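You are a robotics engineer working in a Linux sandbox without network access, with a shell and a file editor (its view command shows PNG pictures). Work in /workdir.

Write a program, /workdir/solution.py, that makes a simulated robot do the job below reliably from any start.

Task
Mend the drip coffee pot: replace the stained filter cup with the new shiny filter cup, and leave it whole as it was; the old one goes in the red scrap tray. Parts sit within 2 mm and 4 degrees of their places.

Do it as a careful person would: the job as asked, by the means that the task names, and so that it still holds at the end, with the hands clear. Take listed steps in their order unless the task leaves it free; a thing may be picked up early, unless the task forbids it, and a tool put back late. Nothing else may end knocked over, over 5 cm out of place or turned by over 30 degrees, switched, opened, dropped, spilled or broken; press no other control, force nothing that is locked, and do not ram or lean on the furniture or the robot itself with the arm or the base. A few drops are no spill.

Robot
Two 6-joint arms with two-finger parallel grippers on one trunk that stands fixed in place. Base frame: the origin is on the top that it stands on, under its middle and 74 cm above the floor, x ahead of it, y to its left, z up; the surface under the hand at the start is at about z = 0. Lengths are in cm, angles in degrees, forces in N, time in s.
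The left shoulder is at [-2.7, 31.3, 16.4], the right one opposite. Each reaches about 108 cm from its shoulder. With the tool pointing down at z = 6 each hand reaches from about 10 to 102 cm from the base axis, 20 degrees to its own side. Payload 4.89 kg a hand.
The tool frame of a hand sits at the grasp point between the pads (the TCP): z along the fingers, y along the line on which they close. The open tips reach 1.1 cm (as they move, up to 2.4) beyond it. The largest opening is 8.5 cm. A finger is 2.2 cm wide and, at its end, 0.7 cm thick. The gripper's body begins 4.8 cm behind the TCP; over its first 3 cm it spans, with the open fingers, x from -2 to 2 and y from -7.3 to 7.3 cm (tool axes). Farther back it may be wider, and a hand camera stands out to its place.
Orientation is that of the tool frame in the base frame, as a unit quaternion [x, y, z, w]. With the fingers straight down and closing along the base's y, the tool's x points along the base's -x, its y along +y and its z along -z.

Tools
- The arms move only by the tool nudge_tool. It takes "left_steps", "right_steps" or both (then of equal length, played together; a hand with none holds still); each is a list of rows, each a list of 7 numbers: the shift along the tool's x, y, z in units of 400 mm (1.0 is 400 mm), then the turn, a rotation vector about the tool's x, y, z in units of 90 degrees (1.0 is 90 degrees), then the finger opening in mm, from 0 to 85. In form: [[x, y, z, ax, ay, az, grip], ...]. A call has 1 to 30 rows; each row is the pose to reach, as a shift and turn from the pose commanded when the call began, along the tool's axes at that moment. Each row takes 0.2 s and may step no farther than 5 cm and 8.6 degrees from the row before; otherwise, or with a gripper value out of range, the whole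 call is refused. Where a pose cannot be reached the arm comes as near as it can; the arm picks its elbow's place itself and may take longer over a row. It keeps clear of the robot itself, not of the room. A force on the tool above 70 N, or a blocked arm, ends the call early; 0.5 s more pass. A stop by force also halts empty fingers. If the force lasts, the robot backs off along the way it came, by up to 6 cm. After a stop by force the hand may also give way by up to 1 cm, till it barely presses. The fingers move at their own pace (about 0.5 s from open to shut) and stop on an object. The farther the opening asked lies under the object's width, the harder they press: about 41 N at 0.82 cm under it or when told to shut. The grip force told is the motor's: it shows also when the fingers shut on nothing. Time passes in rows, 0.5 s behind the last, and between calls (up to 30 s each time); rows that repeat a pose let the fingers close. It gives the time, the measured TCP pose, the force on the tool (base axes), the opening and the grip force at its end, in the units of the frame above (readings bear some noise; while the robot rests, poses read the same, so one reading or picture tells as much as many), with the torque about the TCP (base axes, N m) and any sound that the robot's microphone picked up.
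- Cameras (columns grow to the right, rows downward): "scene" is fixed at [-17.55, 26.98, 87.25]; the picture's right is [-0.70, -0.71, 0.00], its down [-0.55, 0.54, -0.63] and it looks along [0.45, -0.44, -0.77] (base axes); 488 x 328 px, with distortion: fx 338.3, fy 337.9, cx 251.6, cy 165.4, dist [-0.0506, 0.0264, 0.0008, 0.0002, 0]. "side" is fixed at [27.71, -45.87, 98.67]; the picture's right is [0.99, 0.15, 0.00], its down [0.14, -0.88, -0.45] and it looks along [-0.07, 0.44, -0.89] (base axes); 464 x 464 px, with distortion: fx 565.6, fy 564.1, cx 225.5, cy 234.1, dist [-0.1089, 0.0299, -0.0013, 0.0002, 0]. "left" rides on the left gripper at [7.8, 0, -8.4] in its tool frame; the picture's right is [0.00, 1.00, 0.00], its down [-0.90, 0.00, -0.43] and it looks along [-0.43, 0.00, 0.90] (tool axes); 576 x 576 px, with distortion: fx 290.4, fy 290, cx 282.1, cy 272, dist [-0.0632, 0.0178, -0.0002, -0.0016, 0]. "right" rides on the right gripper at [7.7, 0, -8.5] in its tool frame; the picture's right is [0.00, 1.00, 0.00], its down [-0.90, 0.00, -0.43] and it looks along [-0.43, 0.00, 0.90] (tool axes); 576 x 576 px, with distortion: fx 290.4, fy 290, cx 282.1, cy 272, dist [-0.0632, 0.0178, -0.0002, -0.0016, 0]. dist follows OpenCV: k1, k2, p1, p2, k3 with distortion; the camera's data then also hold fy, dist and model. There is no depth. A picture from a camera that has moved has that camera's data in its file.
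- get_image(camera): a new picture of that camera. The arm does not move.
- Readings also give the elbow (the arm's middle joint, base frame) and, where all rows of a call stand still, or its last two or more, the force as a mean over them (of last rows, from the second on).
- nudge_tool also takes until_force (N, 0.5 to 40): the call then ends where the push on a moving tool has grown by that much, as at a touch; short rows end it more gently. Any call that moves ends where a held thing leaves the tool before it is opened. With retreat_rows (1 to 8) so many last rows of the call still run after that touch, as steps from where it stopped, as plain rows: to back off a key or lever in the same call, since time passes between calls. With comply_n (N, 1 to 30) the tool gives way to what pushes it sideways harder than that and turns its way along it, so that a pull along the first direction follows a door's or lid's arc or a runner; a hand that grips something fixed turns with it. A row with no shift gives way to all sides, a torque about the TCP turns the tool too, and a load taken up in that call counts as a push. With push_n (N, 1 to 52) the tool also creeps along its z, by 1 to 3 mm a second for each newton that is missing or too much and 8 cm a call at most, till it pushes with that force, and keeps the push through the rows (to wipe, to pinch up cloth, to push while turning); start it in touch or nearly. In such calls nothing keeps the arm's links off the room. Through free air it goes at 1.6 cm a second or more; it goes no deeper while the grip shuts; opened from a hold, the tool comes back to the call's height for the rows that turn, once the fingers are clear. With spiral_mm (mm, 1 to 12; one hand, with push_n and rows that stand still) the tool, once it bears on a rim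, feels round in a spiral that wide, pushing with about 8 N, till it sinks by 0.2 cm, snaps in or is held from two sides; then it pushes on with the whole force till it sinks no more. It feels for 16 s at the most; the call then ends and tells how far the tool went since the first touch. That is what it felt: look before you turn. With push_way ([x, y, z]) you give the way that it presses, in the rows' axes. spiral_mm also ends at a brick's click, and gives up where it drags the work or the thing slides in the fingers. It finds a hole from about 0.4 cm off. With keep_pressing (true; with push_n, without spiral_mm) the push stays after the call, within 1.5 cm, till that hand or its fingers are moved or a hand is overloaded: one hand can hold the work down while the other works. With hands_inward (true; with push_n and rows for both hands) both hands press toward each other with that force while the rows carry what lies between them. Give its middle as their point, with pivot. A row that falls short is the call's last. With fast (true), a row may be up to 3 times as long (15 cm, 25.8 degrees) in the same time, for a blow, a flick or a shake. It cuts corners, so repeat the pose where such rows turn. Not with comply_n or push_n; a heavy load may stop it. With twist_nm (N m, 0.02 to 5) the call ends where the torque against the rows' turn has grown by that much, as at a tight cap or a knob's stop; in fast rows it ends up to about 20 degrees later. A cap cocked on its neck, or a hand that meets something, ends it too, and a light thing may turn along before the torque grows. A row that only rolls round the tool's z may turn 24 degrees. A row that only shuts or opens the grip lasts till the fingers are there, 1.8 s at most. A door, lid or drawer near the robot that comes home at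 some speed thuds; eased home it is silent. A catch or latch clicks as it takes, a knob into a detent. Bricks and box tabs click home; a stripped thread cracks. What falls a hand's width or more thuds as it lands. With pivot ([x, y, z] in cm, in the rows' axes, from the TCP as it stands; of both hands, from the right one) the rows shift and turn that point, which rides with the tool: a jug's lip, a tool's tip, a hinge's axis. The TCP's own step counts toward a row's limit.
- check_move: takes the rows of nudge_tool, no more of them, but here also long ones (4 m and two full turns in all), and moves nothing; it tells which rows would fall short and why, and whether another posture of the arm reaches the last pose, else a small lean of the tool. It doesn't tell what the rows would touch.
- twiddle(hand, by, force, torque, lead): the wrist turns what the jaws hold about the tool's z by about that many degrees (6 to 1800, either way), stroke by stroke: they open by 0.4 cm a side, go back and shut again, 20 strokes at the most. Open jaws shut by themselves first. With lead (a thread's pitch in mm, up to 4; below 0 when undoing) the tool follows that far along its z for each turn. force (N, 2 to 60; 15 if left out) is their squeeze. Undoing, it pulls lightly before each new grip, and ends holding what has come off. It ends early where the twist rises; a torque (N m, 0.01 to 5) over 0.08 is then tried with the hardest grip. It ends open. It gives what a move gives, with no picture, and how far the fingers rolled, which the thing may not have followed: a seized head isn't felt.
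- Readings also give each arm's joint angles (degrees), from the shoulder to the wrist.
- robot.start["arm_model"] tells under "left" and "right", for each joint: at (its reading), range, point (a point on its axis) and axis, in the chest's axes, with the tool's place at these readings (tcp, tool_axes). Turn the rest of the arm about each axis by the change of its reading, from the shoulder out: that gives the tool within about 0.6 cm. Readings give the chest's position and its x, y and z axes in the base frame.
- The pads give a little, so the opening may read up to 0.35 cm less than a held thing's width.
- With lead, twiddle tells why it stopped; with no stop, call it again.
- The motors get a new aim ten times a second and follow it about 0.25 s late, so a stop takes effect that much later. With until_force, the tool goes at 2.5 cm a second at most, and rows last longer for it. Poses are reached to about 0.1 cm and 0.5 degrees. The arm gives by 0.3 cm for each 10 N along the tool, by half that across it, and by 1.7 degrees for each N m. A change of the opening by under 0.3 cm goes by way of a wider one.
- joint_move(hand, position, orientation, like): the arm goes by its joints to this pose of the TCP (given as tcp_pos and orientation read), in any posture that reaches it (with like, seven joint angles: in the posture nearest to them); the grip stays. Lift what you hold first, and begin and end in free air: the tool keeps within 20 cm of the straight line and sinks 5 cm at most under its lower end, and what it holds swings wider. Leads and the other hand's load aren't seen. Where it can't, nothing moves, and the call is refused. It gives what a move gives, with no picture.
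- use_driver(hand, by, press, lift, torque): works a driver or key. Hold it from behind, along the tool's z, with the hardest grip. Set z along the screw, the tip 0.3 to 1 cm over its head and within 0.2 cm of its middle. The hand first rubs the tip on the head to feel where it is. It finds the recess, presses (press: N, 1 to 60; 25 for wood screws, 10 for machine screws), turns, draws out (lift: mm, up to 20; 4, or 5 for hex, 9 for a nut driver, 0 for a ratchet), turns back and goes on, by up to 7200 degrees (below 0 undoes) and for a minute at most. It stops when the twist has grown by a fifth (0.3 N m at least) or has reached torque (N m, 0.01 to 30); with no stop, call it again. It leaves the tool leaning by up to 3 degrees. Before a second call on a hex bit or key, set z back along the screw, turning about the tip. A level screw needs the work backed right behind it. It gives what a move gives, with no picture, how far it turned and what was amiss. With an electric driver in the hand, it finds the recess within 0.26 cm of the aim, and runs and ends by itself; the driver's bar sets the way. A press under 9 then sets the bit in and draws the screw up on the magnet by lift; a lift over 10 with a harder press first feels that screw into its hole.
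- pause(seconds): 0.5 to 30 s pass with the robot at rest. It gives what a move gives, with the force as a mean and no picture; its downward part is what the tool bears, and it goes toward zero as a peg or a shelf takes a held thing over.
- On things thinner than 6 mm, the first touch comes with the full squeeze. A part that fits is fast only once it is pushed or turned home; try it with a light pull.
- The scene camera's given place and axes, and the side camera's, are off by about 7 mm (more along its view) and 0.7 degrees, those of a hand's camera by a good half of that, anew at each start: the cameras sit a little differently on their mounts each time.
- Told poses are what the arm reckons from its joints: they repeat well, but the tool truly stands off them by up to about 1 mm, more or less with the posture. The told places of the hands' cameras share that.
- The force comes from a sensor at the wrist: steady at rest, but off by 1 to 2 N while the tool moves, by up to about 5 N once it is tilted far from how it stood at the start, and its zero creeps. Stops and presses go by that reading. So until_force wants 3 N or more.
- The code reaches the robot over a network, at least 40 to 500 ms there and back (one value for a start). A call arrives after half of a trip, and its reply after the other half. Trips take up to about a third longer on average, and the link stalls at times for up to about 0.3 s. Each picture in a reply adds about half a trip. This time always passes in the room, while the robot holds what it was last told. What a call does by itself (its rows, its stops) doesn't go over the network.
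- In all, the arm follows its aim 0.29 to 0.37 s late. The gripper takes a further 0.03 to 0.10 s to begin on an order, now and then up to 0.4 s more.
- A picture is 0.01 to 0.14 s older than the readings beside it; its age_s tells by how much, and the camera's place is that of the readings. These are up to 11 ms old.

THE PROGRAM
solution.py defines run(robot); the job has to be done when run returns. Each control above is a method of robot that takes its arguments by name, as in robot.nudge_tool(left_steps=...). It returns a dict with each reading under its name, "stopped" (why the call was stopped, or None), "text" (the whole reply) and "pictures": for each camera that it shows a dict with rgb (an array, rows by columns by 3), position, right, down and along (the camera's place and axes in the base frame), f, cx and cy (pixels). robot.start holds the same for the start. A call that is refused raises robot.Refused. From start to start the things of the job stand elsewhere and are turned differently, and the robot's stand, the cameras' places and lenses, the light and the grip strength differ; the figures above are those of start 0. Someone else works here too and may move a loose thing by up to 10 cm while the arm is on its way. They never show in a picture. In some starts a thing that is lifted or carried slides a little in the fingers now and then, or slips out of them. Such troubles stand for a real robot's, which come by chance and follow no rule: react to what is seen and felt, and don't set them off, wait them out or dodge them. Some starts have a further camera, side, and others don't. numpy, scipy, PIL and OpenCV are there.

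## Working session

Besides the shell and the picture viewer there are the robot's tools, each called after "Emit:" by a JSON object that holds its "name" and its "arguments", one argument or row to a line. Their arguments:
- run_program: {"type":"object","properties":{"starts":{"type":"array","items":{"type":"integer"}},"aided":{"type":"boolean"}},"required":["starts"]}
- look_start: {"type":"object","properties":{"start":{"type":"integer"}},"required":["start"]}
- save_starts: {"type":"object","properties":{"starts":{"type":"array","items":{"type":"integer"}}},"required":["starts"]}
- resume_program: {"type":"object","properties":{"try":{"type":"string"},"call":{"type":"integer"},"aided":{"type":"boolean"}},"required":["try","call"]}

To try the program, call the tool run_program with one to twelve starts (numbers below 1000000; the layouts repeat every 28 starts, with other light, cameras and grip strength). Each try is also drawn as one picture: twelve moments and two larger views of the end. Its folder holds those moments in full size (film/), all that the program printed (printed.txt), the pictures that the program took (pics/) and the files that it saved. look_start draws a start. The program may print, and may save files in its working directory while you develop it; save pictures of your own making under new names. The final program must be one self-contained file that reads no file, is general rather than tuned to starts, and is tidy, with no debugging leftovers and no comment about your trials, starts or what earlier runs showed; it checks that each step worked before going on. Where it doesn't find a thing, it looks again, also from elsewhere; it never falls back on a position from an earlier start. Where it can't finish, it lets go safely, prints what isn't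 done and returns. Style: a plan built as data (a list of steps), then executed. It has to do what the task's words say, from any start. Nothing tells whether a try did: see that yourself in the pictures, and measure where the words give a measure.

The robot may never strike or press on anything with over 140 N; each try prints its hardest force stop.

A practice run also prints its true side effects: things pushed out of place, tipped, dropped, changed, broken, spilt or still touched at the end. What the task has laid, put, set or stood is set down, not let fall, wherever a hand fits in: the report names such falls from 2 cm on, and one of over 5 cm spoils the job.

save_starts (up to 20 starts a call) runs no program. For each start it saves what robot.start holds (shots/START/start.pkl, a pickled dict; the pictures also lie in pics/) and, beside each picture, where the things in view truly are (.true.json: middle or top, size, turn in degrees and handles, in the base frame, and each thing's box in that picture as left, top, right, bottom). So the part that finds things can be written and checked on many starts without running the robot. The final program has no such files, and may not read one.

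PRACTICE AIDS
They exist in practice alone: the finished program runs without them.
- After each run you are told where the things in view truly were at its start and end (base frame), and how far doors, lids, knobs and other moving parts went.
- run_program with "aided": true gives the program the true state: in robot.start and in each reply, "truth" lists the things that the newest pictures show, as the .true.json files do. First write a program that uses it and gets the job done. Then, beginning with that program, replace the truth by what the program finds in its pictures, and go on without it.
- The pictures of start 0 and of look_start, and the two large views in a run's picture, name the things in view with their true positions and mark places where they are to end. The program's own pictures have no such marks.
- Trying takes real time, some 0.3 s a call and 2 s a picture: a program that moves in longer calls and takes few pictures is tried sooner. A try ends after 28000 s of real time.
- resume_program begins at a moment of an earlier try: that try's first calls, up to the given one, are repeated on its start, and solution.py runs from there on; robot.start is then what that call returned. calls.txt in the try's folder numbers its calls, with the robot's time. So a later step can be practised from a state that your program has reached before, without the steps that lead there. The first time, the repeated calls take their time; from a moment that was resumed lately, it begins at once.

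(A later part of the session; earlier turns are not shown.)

Emit:
{"name": "run_program", "arguments": {
  "starts": [100,101,102,103,104,105,106,107,108,109,110,111]
}}

```text
start 100: the program ran to its end; ended at 308 s after 168 calls; force stops 0; side effects: none; picture: runs/023_start100/film.png
truly, at the start (base frame, cm): drip pot middle [39.3, -3.4, 4.2], turned 90.0 degrees; shiny filter cup middle [36.3, 8.9, 4.2], turned 0.0 degrees; drip pot lid middle [39.3, -3.5, 14.5], turned 90.0 degrees; stained filter cup middle [39.3, -3.5, 9.4], turned 90.0 degrees; scrap top [37.3, -34.7, 0.4], turned 108.0 degrees; red scrap tray middle [37.3, -34.7, 1.4], turned 108.0 degrees; coffee board middle [39.3, -3.5, 0.4], turned 90.0 degrees
truly, at the end (base frame, cm): drip pot middle [39.3, -3.4, 4.2], turned 90.0 degrees; shiny filter cup middle [39.2, -3.4, 9.4], turned 90.0 degrees; drip pot lid middle [39.3, -3.5, 14.5], turned 90.0 degrees; stained filter cup middle [37.3, -34.4, 3.8], turned 90.0 degrees; scrap top [37.3, -34.7, 0.4], turned 108.0 degrees; coffee board middle [39.3, -3.5, 0.4], turned 90.0 degrees; drip coffee pot leaflet middle [16.0, 1.4, 13.3], turned 89.0 degrees
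truly, parts that move: bag clip jaw turns from 0 (shut) to 110 (open) degrees: -0 at the start, -0 to -0 on the way, -0 at the end
Done: the pot is whole with the new cup, and the stained cup is in the tray.

start 101: the program ran to its end; ended at 371 s after 168 calls; force stops 0; side effects: none; picture: runs/023_start101/film.png
truly, at the start (base frame, cm): drip pot middle [38.6, -3.3, 4.2], turned 91.0 degrees; shiny filter cup middle [35.3, 8.9, 4.2], turned 1.0 degrees; drip pot lid middle [38.6, -3.4, 14.5], turned 91.0 degrees; stained filter cup middle [38.6, -3.4, 9.4], turned 91.0 degrees; scrap top [33.5, -32.6, 0.4], turned 114.0 degrees; drip coffee pot leaflet middle [17.1, 3.8, 13.3], turned 91.0 degrees; coffee board middle [38.6, -3.4, 0.4], turned 91.0 degrees; red scrap tray middle [33.5, -32.6, 1.4], turned 114.0 degrees
truly, at the end (base frame, cm): drip pot middle [38.6, -3.2, 4.2], turned 91.0 degrees; shiny filter cup middle [38.6, -3.3, 9.4], turned 91.0 degrees; drip pot lid middle [38.6, -3.4, 14.5], turned 91.0 degrees; stained filter cup middle [33.6, -32.3, 3.8], turned 91.0 degrees; scrap top [33.5, -32.6, 0.4], turned 114.0 degrees; coffee board middle [38.6, -3.4, 0.4], turned 91.0 degrees; drip coffee pot leaflet middle [17.1, 3.8, 13.3], turned 91.0 degrees
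truly, parts that move: bag clip jaw turns from 0 (shut) to 110 (open) degrees: -0 at the start, -0 to -0 on the way, -0 at the end
Done: the pot is whole with the new cup, and the stained cup is in the tray.

start 102: the program ran to its end; ended at 486 s after 238 calls; force stops 0; side effects: none; picture: runs/023_start102/film.png
truly, at the start (base frame, cm): drip pot middle [39.3, -3.4, 4.2], turned 90.0 degrees; shiny filter cup middle [36.3, 8.9, 4.2], turned 0.0 degrees; drip pot lid middle [39.3, -3.5, 14.5], turned 90.0 degrees; stained filter cup middle [39.3, -3.5, 9.4], turned 90.0 degrees; scrap top [38.7, -31.8, 0.4], turned 110.0 degrees; red scrap tray middle [38.7, -31.8, 1.4], turned 110.0 degrees; coffee board middle [39.3, -3.5, 0.4], turned 90.0 degrees
truly, at the end (base frame, cm): drip pot middle [39.3, -3.4, 4.2], turned 90.0 degrees; shiny filter cup middle [39.3, -3.4, 9.4], turned 89.0 degrees; drip pot lid middle [39.3, -3.4, 14.5], turned 89.0 degrees; stained filter cup middle [38.9, -31.4, 3.8], turned 90.0 degrees; scrap top [38.7, -31.8, 0.4], turned 110.0 degrees; coffee board middle [39.3, -3.5, 0.4], turned 90.0 degrees; drip coffee pot leaflet middle [16.9, 0.0, 13.3], turned 89.0 degrees
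truly, parts that move: bag clip jaw turns from 0 (shut) to 110 (open) degrees: -0 at the start, -0 to -0 on the way, -0 at the end
put the spreader dish back: the dish wouldn't go in and needs a fresh grip
put the spreader dish back: the fingers met something on the way to the dish
Done: the pot is whole with the new cup, and the stained cup is in the tray.

start 103: the program ran to its end; ended at 345 s after 171 calls; force stops 0; side effects: none; picture: runs/023_start103/film.png
truly, at the start (base frame, cm): drip pot middle [15.7, -11.6, 4.2], turned -90.0 degrees; shiny filter cup middle [18.7, -23.9, 4.2], turned 180.0 degrees; drip pot lid middle [15.7, -11.5, 14.5], turned -90.0 degrees; stained filter cup middle [15.7, -11.5, 9.4], turned -90.0 degrees; scrap top [16.5, 15.3, 0.4], turned -75.0 degrees; dial middle [70.0, -14.0, 20.8], turned to 0.0 degrees (shut 0.0, open 355.0); kitchen timer middle [70.0, -14.0, 17.7], turned 0.0 degrees; drip coffee pot leaflet middle [39.0, -4.6, 13.3], turned -100.0 degrees; empty can middle [87.0, -10.0, 21.9], turned 0.0 degrees; empty can middle [84.0, -23.0, 21.9], turned 0.0 degrees; kitchen scale middle [73.0, -40.0, 16.9], turned 0.0 degrees; kitchen scale tare button middle [78.5, -48.6, 17.9], slid to -0.0 (shut 0.0, open 0.2)
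truly, at the end (base frame, cm): drip pot middle [15.7, -11.6, 4.2], turned -90.0 degrees; shiny filter cup middle [15.7, -11.6, 9.4], turned -91.0 degrees; drip pot lid middle [15.7, -11.5, 14.5], turned -90.0 degrees; stained filter cup middle [16.5, 14.9, 3.8], turned -90.0 degrees; scrap top [16.5, 15.3, 0.4], turned -75.0 degrees; drip coffee pot leaflet middle [39.0, -4.6, 13.3], turned -100.0 degrees; coffee board middle [15.7, -11.5, 0.4], turned -90.0 degrees
truly, parts that move: dial turns from 0 (shut) to 355 (open) degrees: 0 at the start, 0 to 0 on the way, 0 at the end; kitchen scale tare button slides from 0 (shut) to 2 (open) mm: -0 at the start, -0 to -0 on the way, -0 at the end; bag clip jaw turns from 0 (shut) to 110 (open) degrees: -0 at the start, -0 to -0 on the way, -0 at the end
take off the spreader dish: there is no bare spot for the dish
Done: the pot is whole with the new cup, and the stained cup is in the tray.

start 104: the program ran to its end; ended at 356 s after 170 calls; force stops 0; side effects: none; picture: runs/023_start104/film.png
truly, at the start (base frame, cm): drip pot middle [25.7, -11.6, 4.2], turned -90.0 degrees; shiny filter cup middle [28.7, -23.9, 4.2], turned -180.0 degrees; drip pot lid middle [25.7, -11.5, 14.5], turned -90.0 degrees; stained filter cup middle [25.7, -11.5, 9.4], turned -90.0 degrees; scrap top [25.8, 13.2, 0.4], turned -90.0 degrees; drip coffee pot leaflet middle [48.2, -9.0, 13.3], turned -82.0 degrees; dial middle [80.0, -14.0, 20.8], turned to 0.0 degrees (shut 0.0, open 355.0); kitchen timer middle [80.0, -14.0, 17.7], turned 0.0 degrees; kitchen scale middle [83.0, -40.0, 16.9], turned 0.0 degrees; empty can middle [97.0, -10.0, 21.9], turned 0.0 degrees; red scrap tray middle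 [25.8, 13.2, 1.4], turned -90.0 degrees; bag clip middle [51.7, 34.5, 0.6], turned -170.0 degrees
truly, at the end (base frame, cm): drip pot middle [25.7, -11.6, 4.2], turned -90.0 degrees; shiny filter cup middle [25.7, -11.5, 9.4], turned -96.0 degrees; drip pot lid middle [25.6, -11.6, 14.5], turned -95.0 degrees; stained filter cup middle [25.9, 12.9, 3.8], turned -90.0 degrees; scrap top [25.8, 13.2, 0.4], turned -90.0 degrees; drip coffee pot leaflet middle [48.2, -9.0, 13.3], turned -82.0 degrees; coffee board middle [25.7, -11.5, 0.4], turned -90.0 degrees
truly, parts that move: dial turns from 0 (shut) to 355 (open) degrees: 0 at the start, 0 to 0 on the way, 0 at the end; bag clip jaw turns from 0 (shut) to 110 (open) degrees: -0 at the start, -0 to -0 on the way, -0 at the end
Done: the pot is whole with the new cup, and the stained cup is in the tray.

start 105: the program ran to its end; ended at 367 s after 169 calls; force stops 0; side effects: none; picture: runs/023_start105/film.png
truly, at the start (base frame, cm): drip pot middle [25.7, -11.6, 4.2], turned -90.0 degrees; shiny filter cup middle [28.7, -23.9, 4.2], turned -180.0 degrees; drip pot lid middle [25.7, -11.5, 14.5], turned -90.0 degrees; stained filter cup middle [25.7, -11.5, 9.4], turned -90.0 degrees; scrap top [27.9, 14.8, 0.4], turned -100.0 degrees; drip coffee pot leaflet middle [47.8, -10.2, 13.3], turned -87.0 degrees; dial middle [80.0, -14.0, 20.8], turned to 0.0 degrees (shut 0.0, open 355.0); kitchen timer middle [80.0, -14.0, 17.7], turned 0.0 degrees; kitchen scale middle [83.0, -40.0, 16.9], turned 0.0 degrees; kitchen scale tare button middle [88.5, -48.6, 17.9], slid to -0.0 (shut 0.0, open 0.2)
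truly, at the end (base frame, cm): drip pot middle [25.7, -11.6, 4.2], turned -90.0 degrees; shiny filter cup middle [25.7, -11.6, 9.4], turned -90.0 degrees; drip pot lid middle [25.7, -11.7, 14.5], turned -90.0 degrees; stained filter cup middle [27.9, 14.4, 3.8], turned -90.0 degrees; scrap top [27.9, 14.8, 0.4], turned -100.0 degrees; drip coffee pot leaflet middle [47.8, -10.2, 13.3], turned -87.0 degrees; coffee board middle [25.7, -11.5, 0.4], turned -90.0 degrees
truly, parts that move: dial turns from 0 (shut) to 355 (open) degrees: 0 at the start, 0 to 0 on the way, 0 at the end; kitchen scale tare button slides from 0 (shut) to 2 (open) mm: -0 at the start, -0 to -0 on the way, -0 at the end; bag clip jaw turns from 0 (shut) to 110 (open) degrees: -0 at the start, -0 to -0 on the way, -0 at the end
Done: the pot is whole with the new cup, and the stained cup is in the tray.

start 106: the program ran to its end; ended at 382 s after 199 calls; force stops 0; side effects: none; picture: runs/023_start106/film.png
truly, at the start (base frame, cm): drip pot middle [15.7, -11.6, 4.2], turned -90.0 degrees; shiny filter cup middle [18.7, -23.9, 4.2], turned -180.0 degrees; drip pot lid middle [15.7, -11.5, 14.5], turned -90.0 degrees; stained filter cup middle [15.7, -11.5, 9.4], turned -90.0 degrees; scrap top [16.5, 18.0, 0.4], turned -126.0 degrees; drip coffee pot leaflet middle [37.8, -17.3, 13.3], turned -98.0 degrees; dial middle [70.0, -14.0, 20.8], turned to 0.0 degrees (shut 0.0, open 355.0); kitchen timer middle [70.0, -14.0, 17.7], turned 0.0 degrees; coffee board middle [15.7, -11.5, 0.4], turned -90.0 degrees; kitchen scale middle [73.0, -40.0, 16.9], turned 0.0 degrees
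truly, at the end (base frame, cm): drip pot middle [15.7, -11.6, 4.2], turned -90.0 degrees; shiny filter cup middle [15.6, -11.6, 9.4], turned -90.0 degrees; drip pot lid middle [15.6, -11.6, 14.5], turned -89.0 degrees; stained filter cup middle [16.5, 17.7, 3.8], turned -90.0 degrees; scrap top [16.5, 18.0, 0.4], turned -126.0 degrees; drip coffee pot leaflet middle [37.8, -17.3, 13.3], turned -98.0 degrees; coffee board middle [15.7, -11.5, 0.4], turned -90.0 degrees
truly, parts that move: dial turns from 0 (shut) to 355 (open) degrees: 0 at the start, 0 to 0 on the way, 0 at the end; bag clip jaw turns from 0 (shut) to 110 (open) degrees: -0 at the start, -0 to -0 on the way, -0 at the end
put the lid back: the lid is no longer where it was seen
put the lid back: the lid is no longer where it was seen
Done: the pot is whole with the new cup, and the stained cup is in the tray.

start 107: the program ran to its end; ended at 301 s after 168 calls; force stops 0; side effects: none; picture: runs/023_start107/film.png
truly, at the start (base frame, cm): drip pot middle [25.7, -11.6, 4.2], turned -90.0 degrees; shiny filter cup middle [28.7, -23.9, 4.2], turned -180.0 degrees; drip pot lid middle [25.7, -11.5, 14.5], turned -90.0 degrees; stained filter cup middle [25.7, -11.5, 9.4], turned -90.0 degrees; scrap top [26.7, 14.6, 0.4], turned -100.0 degrees; drip coffee pot leaflet middle [48.5, -7.2, 13.3], turned -99.0 degrees; kitchen scale middle [83.0, -40.0, 16.9], turned 0.0 degrees; dial middle [80.0, -14.0, 20.8], turned to 0.0 degrees (shut 0.0, open 355.0); kitchen timer middle [80.0, -14.0, 17.7], turned 0.0 degrees
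truly, at the end (base frame, cm): drip pot middle [25.7, -11.6, 4.2], turned -90.0 degrees; shiny filter cup middle [25.8, -11.6, 9.4], turned -90.0 degrees; drip pot lid middle [25.8, -11.6, 14.5], turned -90.0 degrees; stained filter cup middle [26.6, 14.2, 3.8], turned -86.0 degrees; scrap top [26.7, 14.6, 0.4], turned -100.0 degrees; drip coffee pot leaflet middle [48.5, -7.2, 13.3], turned -99.0 degrees; coffee board middle [25.7, -11.5, 0.4], turned -90.0 degrees
truly, parts that move: dial turns from 0 (shut) to 355 (open) degrees: 0 at the start, 0 to 0 on the way, 0 at the end; bag clip jaw turns from 0 (shut) to 110 (open) degrees: -0 at the start, -0 to -0 on the way, -0 at the end
Done: the pot is whole with the new cup, and the stained cup is in the tray.

start 108: the program ran to its end; ended at 484 s after 251 calls; force stops 0; side effects: none; picture: runs/023_start108/film.png
truly, at the start (base frame, cm): drip pot middle [15.7, -11.6, 4.2], turned -90.0 degrees; shiny filter cup middle [18.7, -23.9, 4.2], turned -180.0 degrees; drip pot lid middle [15.7, -11.5, 14.5], turned -90.0 degrees; stained filter cup middle [15.7, -11.5, 9.4], turned -90.0 degrees; scrap top [17.4, 15.1, 0.4], turned -76.0 degrees; drip coffee pot leaflet middle [39.8, -11.1, 13.3], turned -80.0 degrees; dial middle [70.0, -14.0, 20.8], turned to 0.0 degrees (shut 0.0, open 355.0); kitchen scale middle [73.0, -40.0, 16.9], turned 0.0 degrees; kitchen timer middle [70.0, -14.0, 17.7], turned 0.0 degrees; coffee board middle [15.7, -11.5, 0.4], turned -90.0 degrees
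truly, at the end (base frame, cm): drip pot middle [15.7, -11.6, 4.2], turned -90.0 degrees; shiny filter cup middle [15.7, -11.6, 9.4], turned -90.0 degrees; drip pot lid middle [15.7, -11.6, 14.5], turned -93.0 degrees; stained filter cup middle [17.6, 14.8, 3.8], turned -91.0 degrees; scrap top [17.4, 15.1, 0.4], turned -76.0 degrees; drip coffee pot leaflet middle [39.8, -11.1, 13.3], turned -80.0 degrees; coffee board middle [15.7, -11.5, 0.4], turned -90.0 degrees
truly, parts that move: dial turns from 0 (shut) to 355 (open) degrees: 0 at the start, 0 to 0 on the way, 0 at the end; bag clip jaw turns from 0 (shut) to 110 (open) degrees: -0 at the start, -0 to -0 on the way, -0 at the end
put the press disc back: the disc slipped out of the fingers
put the spreader dish back: the dish is no longer where it was seen
put the spreader dish back: the dish is no longer where it was seen
put the spreader dish back: the dish is no longer where it was seen
put the spreader dish back: the dish slipped out of the fingers
Done: the pot is whole with the new cup, and the stained cup is in the tray.

start 109: the program ran to its end; ended at 354 s after 185 calls; force stops 0; side effects: none; picture: runs/023_start109/film.png
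truly, at the start (base frame, cm): drip pot middle [15.9, -10.8, 4.2], turned -90.0 degrees; shiny filter cup middle [18.8, -23.1, 4.2], turned 180.0 degrees; drip pot lid middle [15.9, -10.7, 14.5], turned -90.0 degrees; stained filter cup middle [15.9, -10.7, 9.4], turned -90.0 degrees; scrap top [16.3, 16.1, 0.4], turned -75.0 degrees; dial middle [70.0, -14.0, 20.8], turned to 0.0 degrees (shut 0.0, open 355.0); kitchen timer middle [70.0, -14.0, 17.7], turned 0.0 degrees; kitchen scale middle [73.0, -40.0, 16.9], turned 0.0 degrees; drip coffee pot leaflet middle [38.1, -13.0, 13.3], turned -91.0 degrees; kitchen scale tare button middle [78.5, -48.6, 17.9], slid to -0.0 (shut 0.0, open 0.2); empty can middle [87.0, -10.0, 21.9], turned 0.0 degrees
truly, at the end (base frame, cm): drip pot middle [15.9, -10.8, 4.2], turned -90.0 degrees; shiny filter cup middle [15.9, -10.7, 9.4], turned -90.0 degrees; drip pot lid middle [15.8, -10.7, 14.5], turned -91.0 degrees; stained filter cup middle [16.4, 15.8, 3.8], turned -90.0 degrees; scrap top [16.3, 16.1, 0.4], turned -75.0 degrees; drip coffee pot leaflet middle [38.1, -13.0, 13.3], turned -91.0 degrees; coffee board middle [15.9, -10.7, 0.4], turned -90.0 degrees
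truly, parts that move: dial turns from 0 (shut) to 355 (open) degrees: 0 at the start, 0 to 0 on the way, 0 at the end; kitchen scale tare button slides from 0 (shut) to 2 (open) mm: -0 at the start, -0 to -0 on the way, -0 at the end; bag clip jaw turns from 0 (shut) to 110 (open) degrees: -0 at the start, -0 to -0 on the way, -0 at the end
Done: the pot is whole with the new cup, and the stained cup is in the tray.

start 110: the program ran to its end; ended at 332 s after 168 calls; force stops 0; side effects: none; picture: runs/023_start110/film.png
truly, at the start (base frame, cm): drip pot middle [15.7, -11.6, 4.2], turned -90.0 degrees; shiny filter cup middle [18.7, -23.9, 4.2], turned 180.0 degrees; drip pot lid middle [15.7, -11.5, 14.5], turned -90.0 degrees; stained filter cup middle [15.7, -11.5, 9.4], turned -90.0 degrees; scrap top [17.7, 15.7, 0.4], turned -95.0 degrees; dial middle [70.0, -14.0, 20.8], turned to 0.0 degrees (shut 0.0, open 355.0); kitchen timer middle [70.0, -14.0, 17.7], turned 0.0 degrees; drip coffee pot leaflet middle [37.8, -5.0, 13.3], turned -93.0 degrees; kitchen scale tare button middle [78.5, -48.6, 17.9], slid to -0.0 (shut 0.0, open 0.2); kitchen scale middle [73.0, -40.0, 16.9], turned 0.0 degrees; empty can middle [87.0, -10.0, 21.9], turned 0.0 degrees; empty can middle [84.0, -23.0, 21.9], turned 0.0 degrees
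truly, at the end (base frame, cm): drip pot middle [15.7, -11.7, 4.2], turned -90.0 degrees; shiny filter cup middle [15.6, -11.6, 9.4], turned -90.0 degrees; drip pot lid middle [15.6, -11.5, 14.5], turned -90.0 degrees; stained filter cup middle [17.8, 15.5, 3.8], turned -90.0 degrees; scrap top [17.7, 15.7, 0.4], turned -95.0 degrees; drip coffee pot leaflet middle [37.8, -5.0, 13.3], turned -93.0 degrees; coffee board middle [15.7, -11.5, 0.4], turned -90.0 degrees
truly, parts that move: dial turns from 0 (shut) to 355 (open) degrees: 0 at the start, 0 to 0 on the way, 0 at the end; kitchen scale tare button slides from 0 (shut) to 2 (open) mm: -0 at the start, -0 to -0 on the way, -0 at the end; bag clip jaw turns from 0 (shut) to 110 (open) degrees: -0 at the start, -0 to -0 on the way, -0 at the end
Done: the pot is whole with the new cup, and the stained cup is in the tray.

start 111: the program ran to its end; ended at 520 s after 261 calls; force stops 0; side effects: none; picture: runs/023_start111/film.png
truly, at the start (base frame, cm): drip pot middle [25.7, -11.6, 4.2], turned -90.0 degrees; shiny filter cup middle [28.7, -23.9, 4.2], turned -180.0 degrees; drip pot lid middle [25.7, -11.5, 14.5], turned -90.0 degrees; stained filter cup middle [25.7, -11.5, 9.4], turned -90.0 degrees; scrap top [30.4, 14.9, 0.4], turned -92.0 degrees; kitchen scale middle [83.0, -40.0, 16.9], turned 0.0 degrees; drip coffee pot leaflet middle [47.7, -21.0, 13.3], turned -87.0 degrees; kitchen scale tare button middle [88.5, -48.6, 17.9], slid to -0.0 (shut 0.0, open 0.2); dial middle [80.0, -14.0, 20.8], turned to 0.0 degrees (shut 0.0, open 355.0); kitchen timer middle [80.0, -14.0, 17.7], turned 0.0 degrees; red scrap tray middle [30.4, 14.9, 1.4], turned -92.0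 degrees
truly, at the end (base frame, cm): drip pot middle [25.2, -11.0, 4.2], turned -86.0 degrees; shiny filter cup middle [25.0, -10.9, 9.4], turned -86.0 degrees; drip pot lid middle [25.1, -10.9, 14.5], turned -89.0 degrees; stained filter cup middle [30.6, 14.5, 3.8], turned -90.0 degrees; scrap top [30.4, 14.9, 0.4], turned -92.0 degrees; drip coffee pot leaflet middle [47.7, -21.0, 13.3], turned -87.0 degrees; coffee board middle [25.7, -11.5, 0.4], turned -90.0 degrees
truly, parts that move: kitchen scale tare button slides from 0 (shut) to 2 (open) mm: -0 at the start, -0 to -0 on the way, -0 at the end; dial turns from 0 (shut) to 355 (open) degrees: 0 at the start, 0 to 0 on the way, 0 at the end; bag clip jaw turns from 0 (shut) to 110 (open) degrees: -0 at the start, -0 to -0 on the way, -0 at the end
put the spreader dish back: the dish isn't as it was left
put the spreader dish back: the hand met something on the way to the dish
put the spreader dish back: the fingers didn't close on the dish
put the spreader dish back: the dish is no longer where it was seen
put the spreader dish back: the dish was askew and has been set down afresh
Done: the pot is whole with the new cup, and the stained cup is in the tray.
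```

View /workdir/runs/023_start111/film.png

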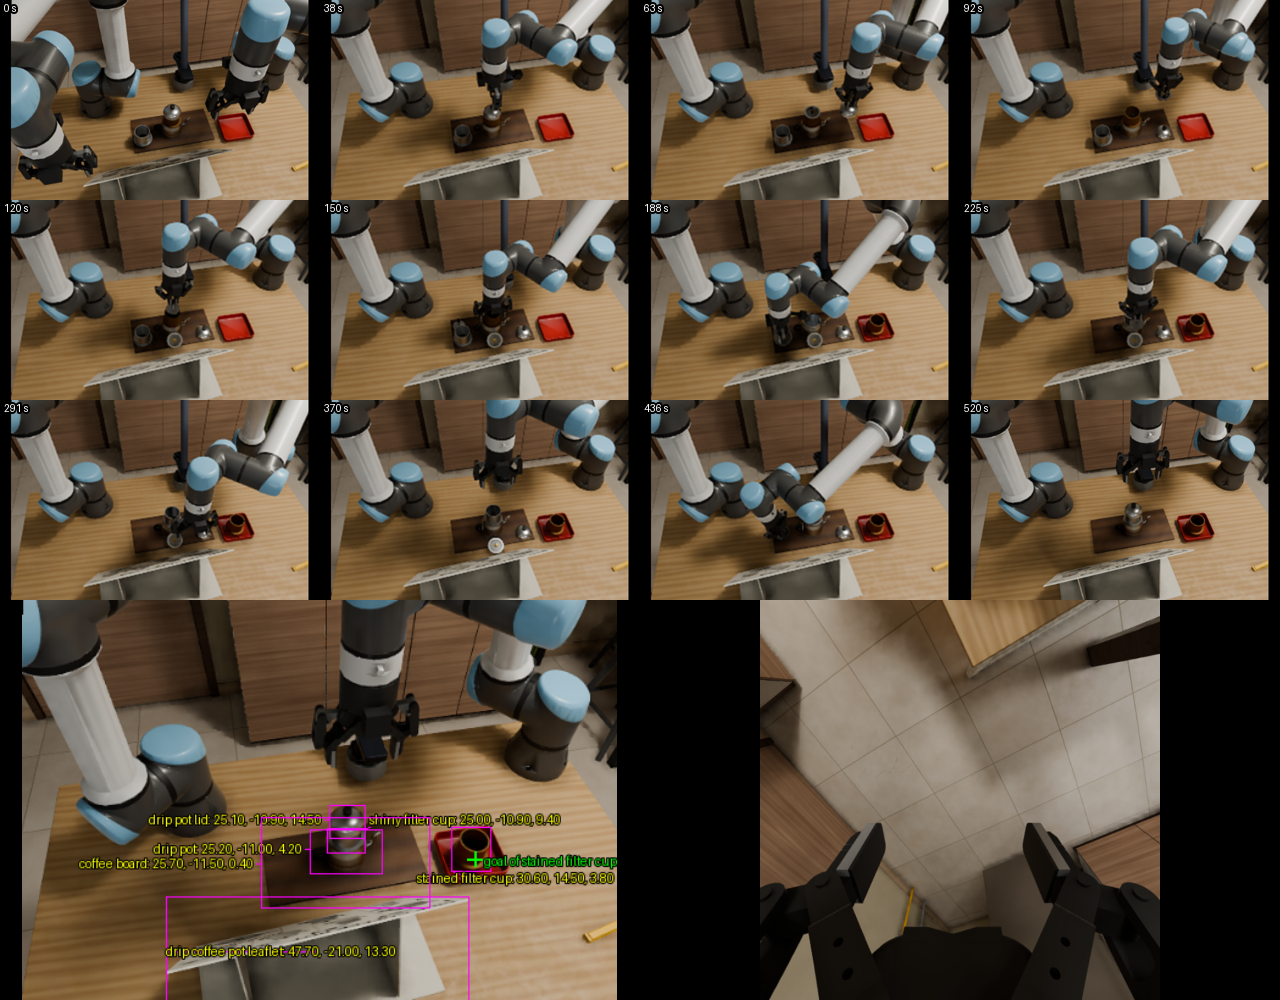

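```bash
cd /workdir; ls runs/023_start111 runs/023_start111/film; ls runs/023_start111/pics/*.png | xargs -n1 basename | tr '\n' ' '; cat dev/tile.py; cat mont.py | head -30
```

```text
runs/023_start111:
calls.txt
film
film.png
pics
printed.txt
solution.py

runs/023_start111/film:
00_0s.png
01_38s.png
02_63s.png
03_92s.png
04_120s.png
05_150s.png
06_188s.png
07_225s.png
08_291s.png
09_370s.png
10_436s.png
11_520s.png
000_left.png 000_right.png 000_scene.png 000_side.png 002_left.png 007_left.png 009_left.png 013_left.png 016_left.png 018_left.png 021_left.png 023_left.png 026_left.png 028_left.png 034_left.png 038_left.png 048_left.png 050_left.png 058_left.png 067_left.png 069_left.png 077_left.png 086_left.png 088_left.png 090_left.png 098_left.png 106_left.png 109_left.png 111_left.png 118_left.png 120_left.png 127_left.png 129_left.png 132_left.png 134_left.png 141_left.png 143_left.png 151_left.png 153_left.png 155_left.png 159_left.png 161_left.png 163_left.png 166_left.png 168_left.png 182_left.png 184_left.png 186_left.png 189_left.png 191_left.png 208_left.png 210_left.png 213_left.png 215_left.png 217_left.png 221_left.png 223_left.png 226_left.png 228_left.png 230_left.png 252_left.png 254_left.png 256_left.png 258_left.png 261_left.png 267_left.png 269_left.png 275_left.png 278_left.png 280_left.png 282_left.png 288_left.png 290_left.png 297_left.png 299_left.png import sys,cv2,numpy as np
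out,cols,size=sys.argv[1],int(sys.argv[2]),int(sys.argv[3])
ims=[]
for f in sys.argv[4:]:
    im=cv2.imread(f); h,w=im.shape[:2]; s=size/max(h,w)
    im=cv2.resize(im,(round(w*s),round(h*s)),interpolation=cv2.INTER_AREA if s<1 else cv2.INTER_CUBIC)
    im=cv2.copyMakeBorder(im,0,size-im.shape[0],0,size-im.shape[1],0)
    cv2.putText(im,f.split('/')[-1][:-4],(5,16),0,0.5,(0,255,255),1)
    ims.append(im)
while len(ims)%cols: ims.append(np.zeros_like(ims[0]))
cv2.imwrite(out,np.vstack([np.hstack(ims[i:i+cols]) for i in range(0,len(ims),cols)]))
import pickle,cv2,numpy as np,sys
for cam in ['scene','side','left','right']:
  for part,rng in enumerate([range(0,14),range(14,28)]):
    ims=[]
    for s in rng:
        st=pickle.load(open(f'shots/{s}/start.pkl','rb'))
        im=st['pictures'][cam]['rgb'][:,:,::-1].copy()
        h,w=im.shape[:2]
        im=cv2.resize(im,(400,int(400*h/w)),interpolation=cv2.INTER_AREA)
        cv2.putText(im,str(s),(5,20),0,0.7,(0,255,255),2)
        ims.append(im)
    H=max(i.shape[0] for i in ims)
    ims=[cv2.copyMakeBorder(i,0,H-i.shape[0],0,0,0) for i in ims]
    while len(ims)%5: ims.append(np.zeros_like(ims[0]))
    cv2.imwrite(f'pics/m_{cam}_{part}.png',np.vstack([np.hstack(ims[i:i+5]) for i in range(0,len(ims),5)]))
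for s in range(28):
    st=pickle.load(open(f'shots/{s}/start.pkl','rb'))
    print(s,[(c,p['position'].round(0).tolist(),p['rgb'].shape[:2],p['f']) for c,p in st['pictures'].items() if c in('scene','side','left')])
```

```bash
cd /workdir; P=runs/023_start111/pics; python dev/tile.py pics/t111.png 4 400 $P/058_left.png $P/067_left.png $P/069_left.png $P/077_left.png $P/151_left.png $P/153_left.png $P/155_left.png $P/166_left.png $P/168_left.png $P/191_left.png $P/217_left.png $P/223_left.png
```

```text
(no output)
```

View /workdir/pics/t111.png

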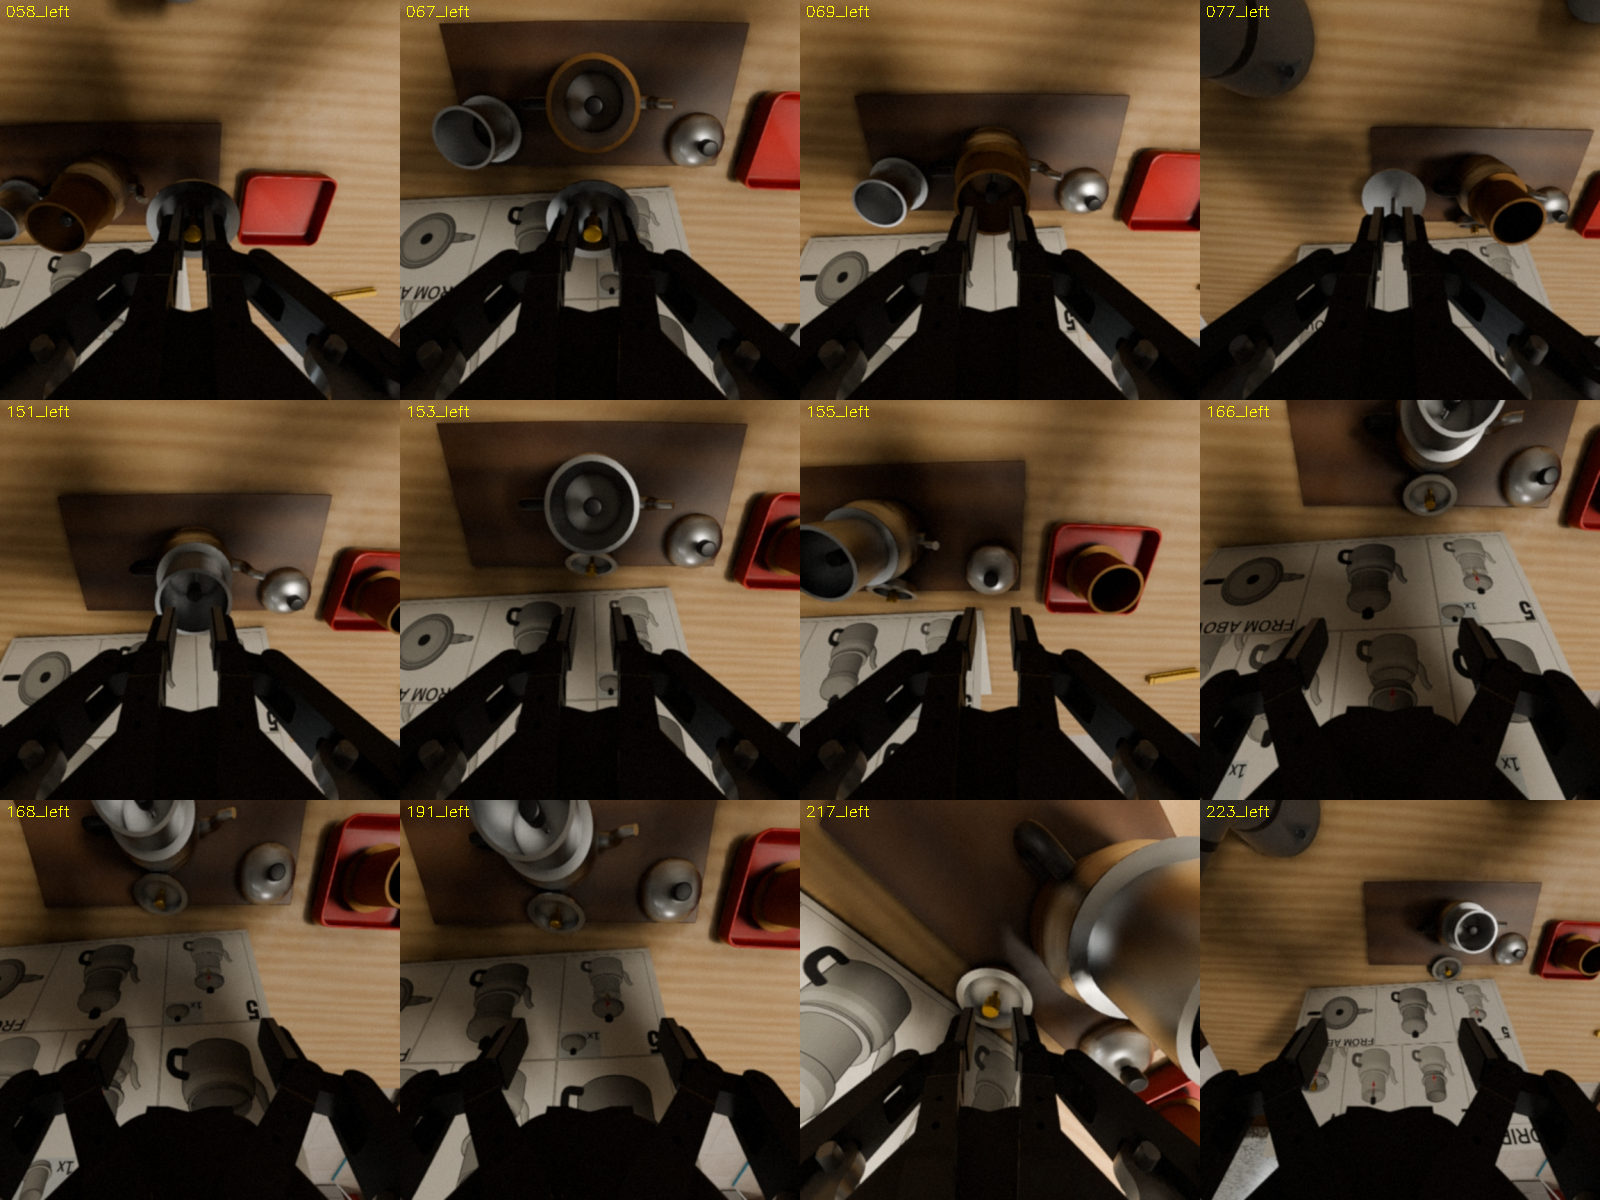

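```bash
cd /workdir; for s in 102 103 106 108; do echo $s; ls runs/023_start$s/pics/*.png | xargs -n1 basename | sed 's/_.*//' | tr '\n' ' '; echo; done; sed -n 56,70p runs/023_start111/calls.txt; cat runs/023_start111/pics/067_left.json | tr -d ' \n' | cut -c1-500
```

```text
102
000 000 000 000 003 008 011 014 017 019 022 025 028 030 037 041 051 054 062 071 073 081 090 092 094 102 110 113 115 122 124 131 134 136 138 145 147 155 157 160 162 169 171 177 180 186 188 195 204 206 212 214 216 218 220 227 229 236 238 240 242 249 251 257 259 266 268 274 276 
103
000 000 000 000 003 009 011 015 018 020 023 025 028 030 037 041 051 054 061 064 073 075 083 092 094 096 104 112 115 117 124 126 133 135 138 140 147 149 157 159 161 164 170 173 179 181 184 186 192 195 201 203 
106
000 000 000 000 003 009 011 015 018 020 023 025 028 030 036 040 050 052 060 062 072 074 082 091 093 095 103 111 114 116 123 125 132 134 136 139 145 148 156 158 160 162 169 171 178 180 182 184 189 191 193 195 197 202 204 206 209 211 214 216 222 224 231 233 
108
000 000 000 000 003 010 013 016 019 021 024 026 029 031 038 042 052 055 062 072 074 082 091 093 095 103 111 114 116 123 125 132 134 136 139 149 151 153 156 158 165 167 175 177 179 181 186 188 190 192 194 199 201 203 205 207 210 212 216 218 220 223 225 243 245 247 249 251 258 260 266 268 270 272 279 281 287 290 
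56 110.4 s get_image
57 113.7 s nudge_tool
58 115.2 s nudge_tool
59 119.2 s nudge_tool
60 120.3 s nudge_tool
61 122.8 s nudge_tool
62 122.9 s get_image
63 124.2 s nudge_tool
64 130.5 s nudge_tool
65 133.0 s nudge_tool
66 134.6 s nudge_tool
67 136.3 s nudge_tool
68 140.2 s nudge_tool
69 140.2 s get_image
70 143.5 s nudge_tool
{"position":[25.36,-11.4,25.18],"right":[-0.0018,1.0,-0.0023],"down":[0.9023,0.0026,0.4309],"along":[0.4309,-0.0012,-0.9023],"f":290.4,"cx":282.1,"cy":272.0,"fy":290.0,"dist":[-0.0632,0.0178,-0.0002,-0.0016,0],"model":"radial","age_s":0.021}
```

View /workdir/runs/023_start102/film.png

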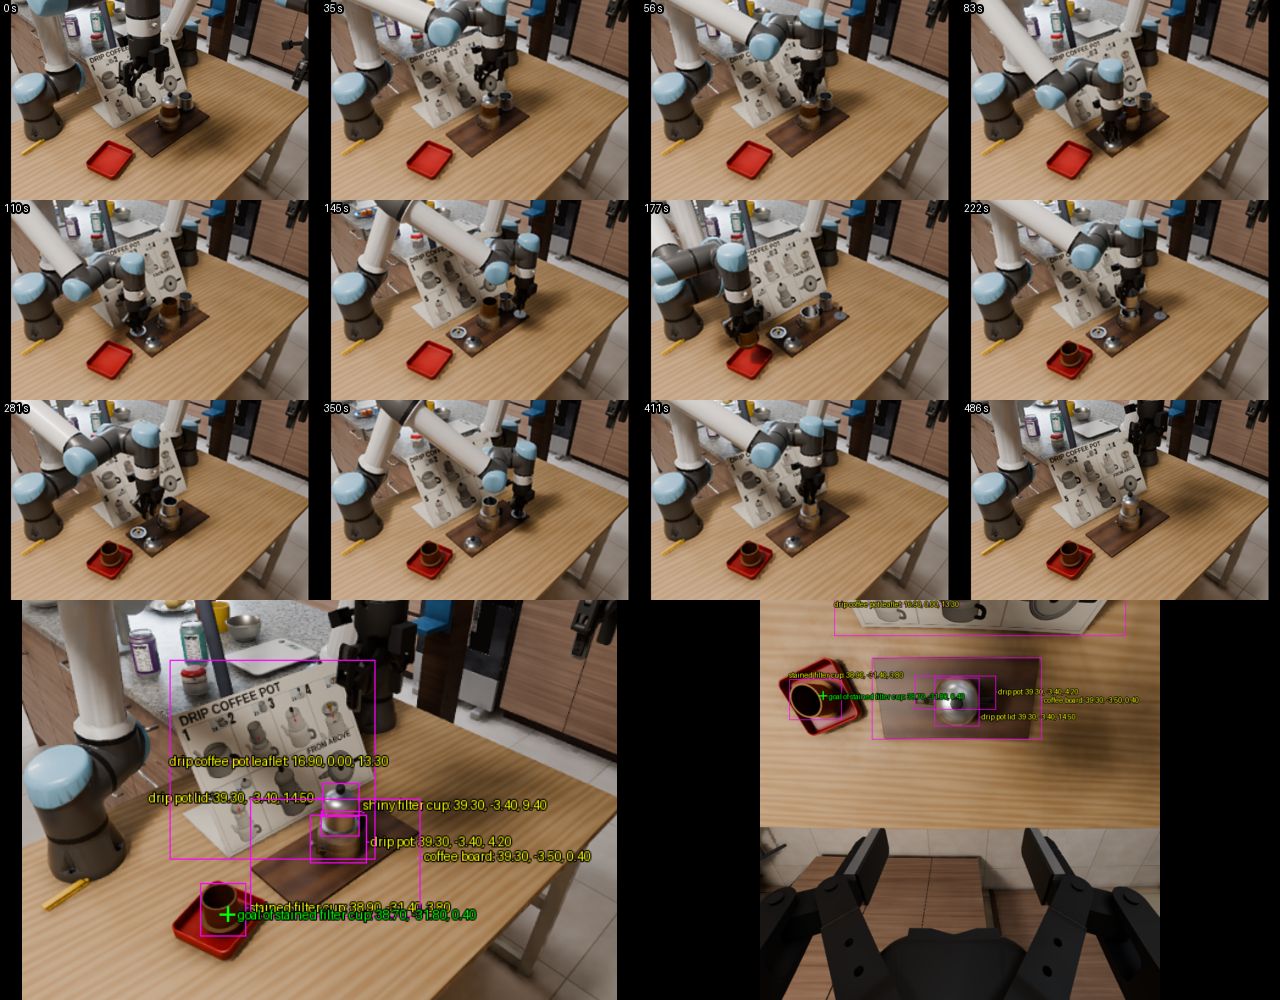

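```bash
cd /workdir; cat > dev/crop.py <<'EOF'
import sys,cv2,glob,numpy as np
ims=[]
for a in sys.argv[3:]:
    run,ns=a.split(':')
    for n in ns.split(','):
        f=glob.glob(f'runs/{run}/pics/{int(n):03d}_*.png')[0]; im=cv2.imread(f); h,w=im.shape[:2]
        im=cv2.resize(im[:int(h*.75),int(w*.125):int(w*.875)],(300,300),interpolation=cv2.INTER_AREA)
        im=(255*(im/255.)**0.7).astype(np.uint8)
        cv2.putText(im,run.split('start')[1]+':'+n,(5,16),0,0.5,(0,255,255),1); ims.append(im)
cols=int(sys.argv[2])
while len(ims)%cols: ims.append(np.zeros_like(ims[0]))
cv2.imwrite(sys.argv[1],np.vstack([np.hstack(ims[i:i+cols]) for i in range(0,len(ims),cols)]))
EOF
python dev/crop.py pics/tA.png 6 023_start102:155,157,160,162,171,180,188,195,204,206,212,220 023_start103:51,54,61,64 023_start106:178,180,182,184,193,195,197,209 023_start108:136,139,149,179,181,186,192,194,207,212,225,243
```

```text
(no output)
```

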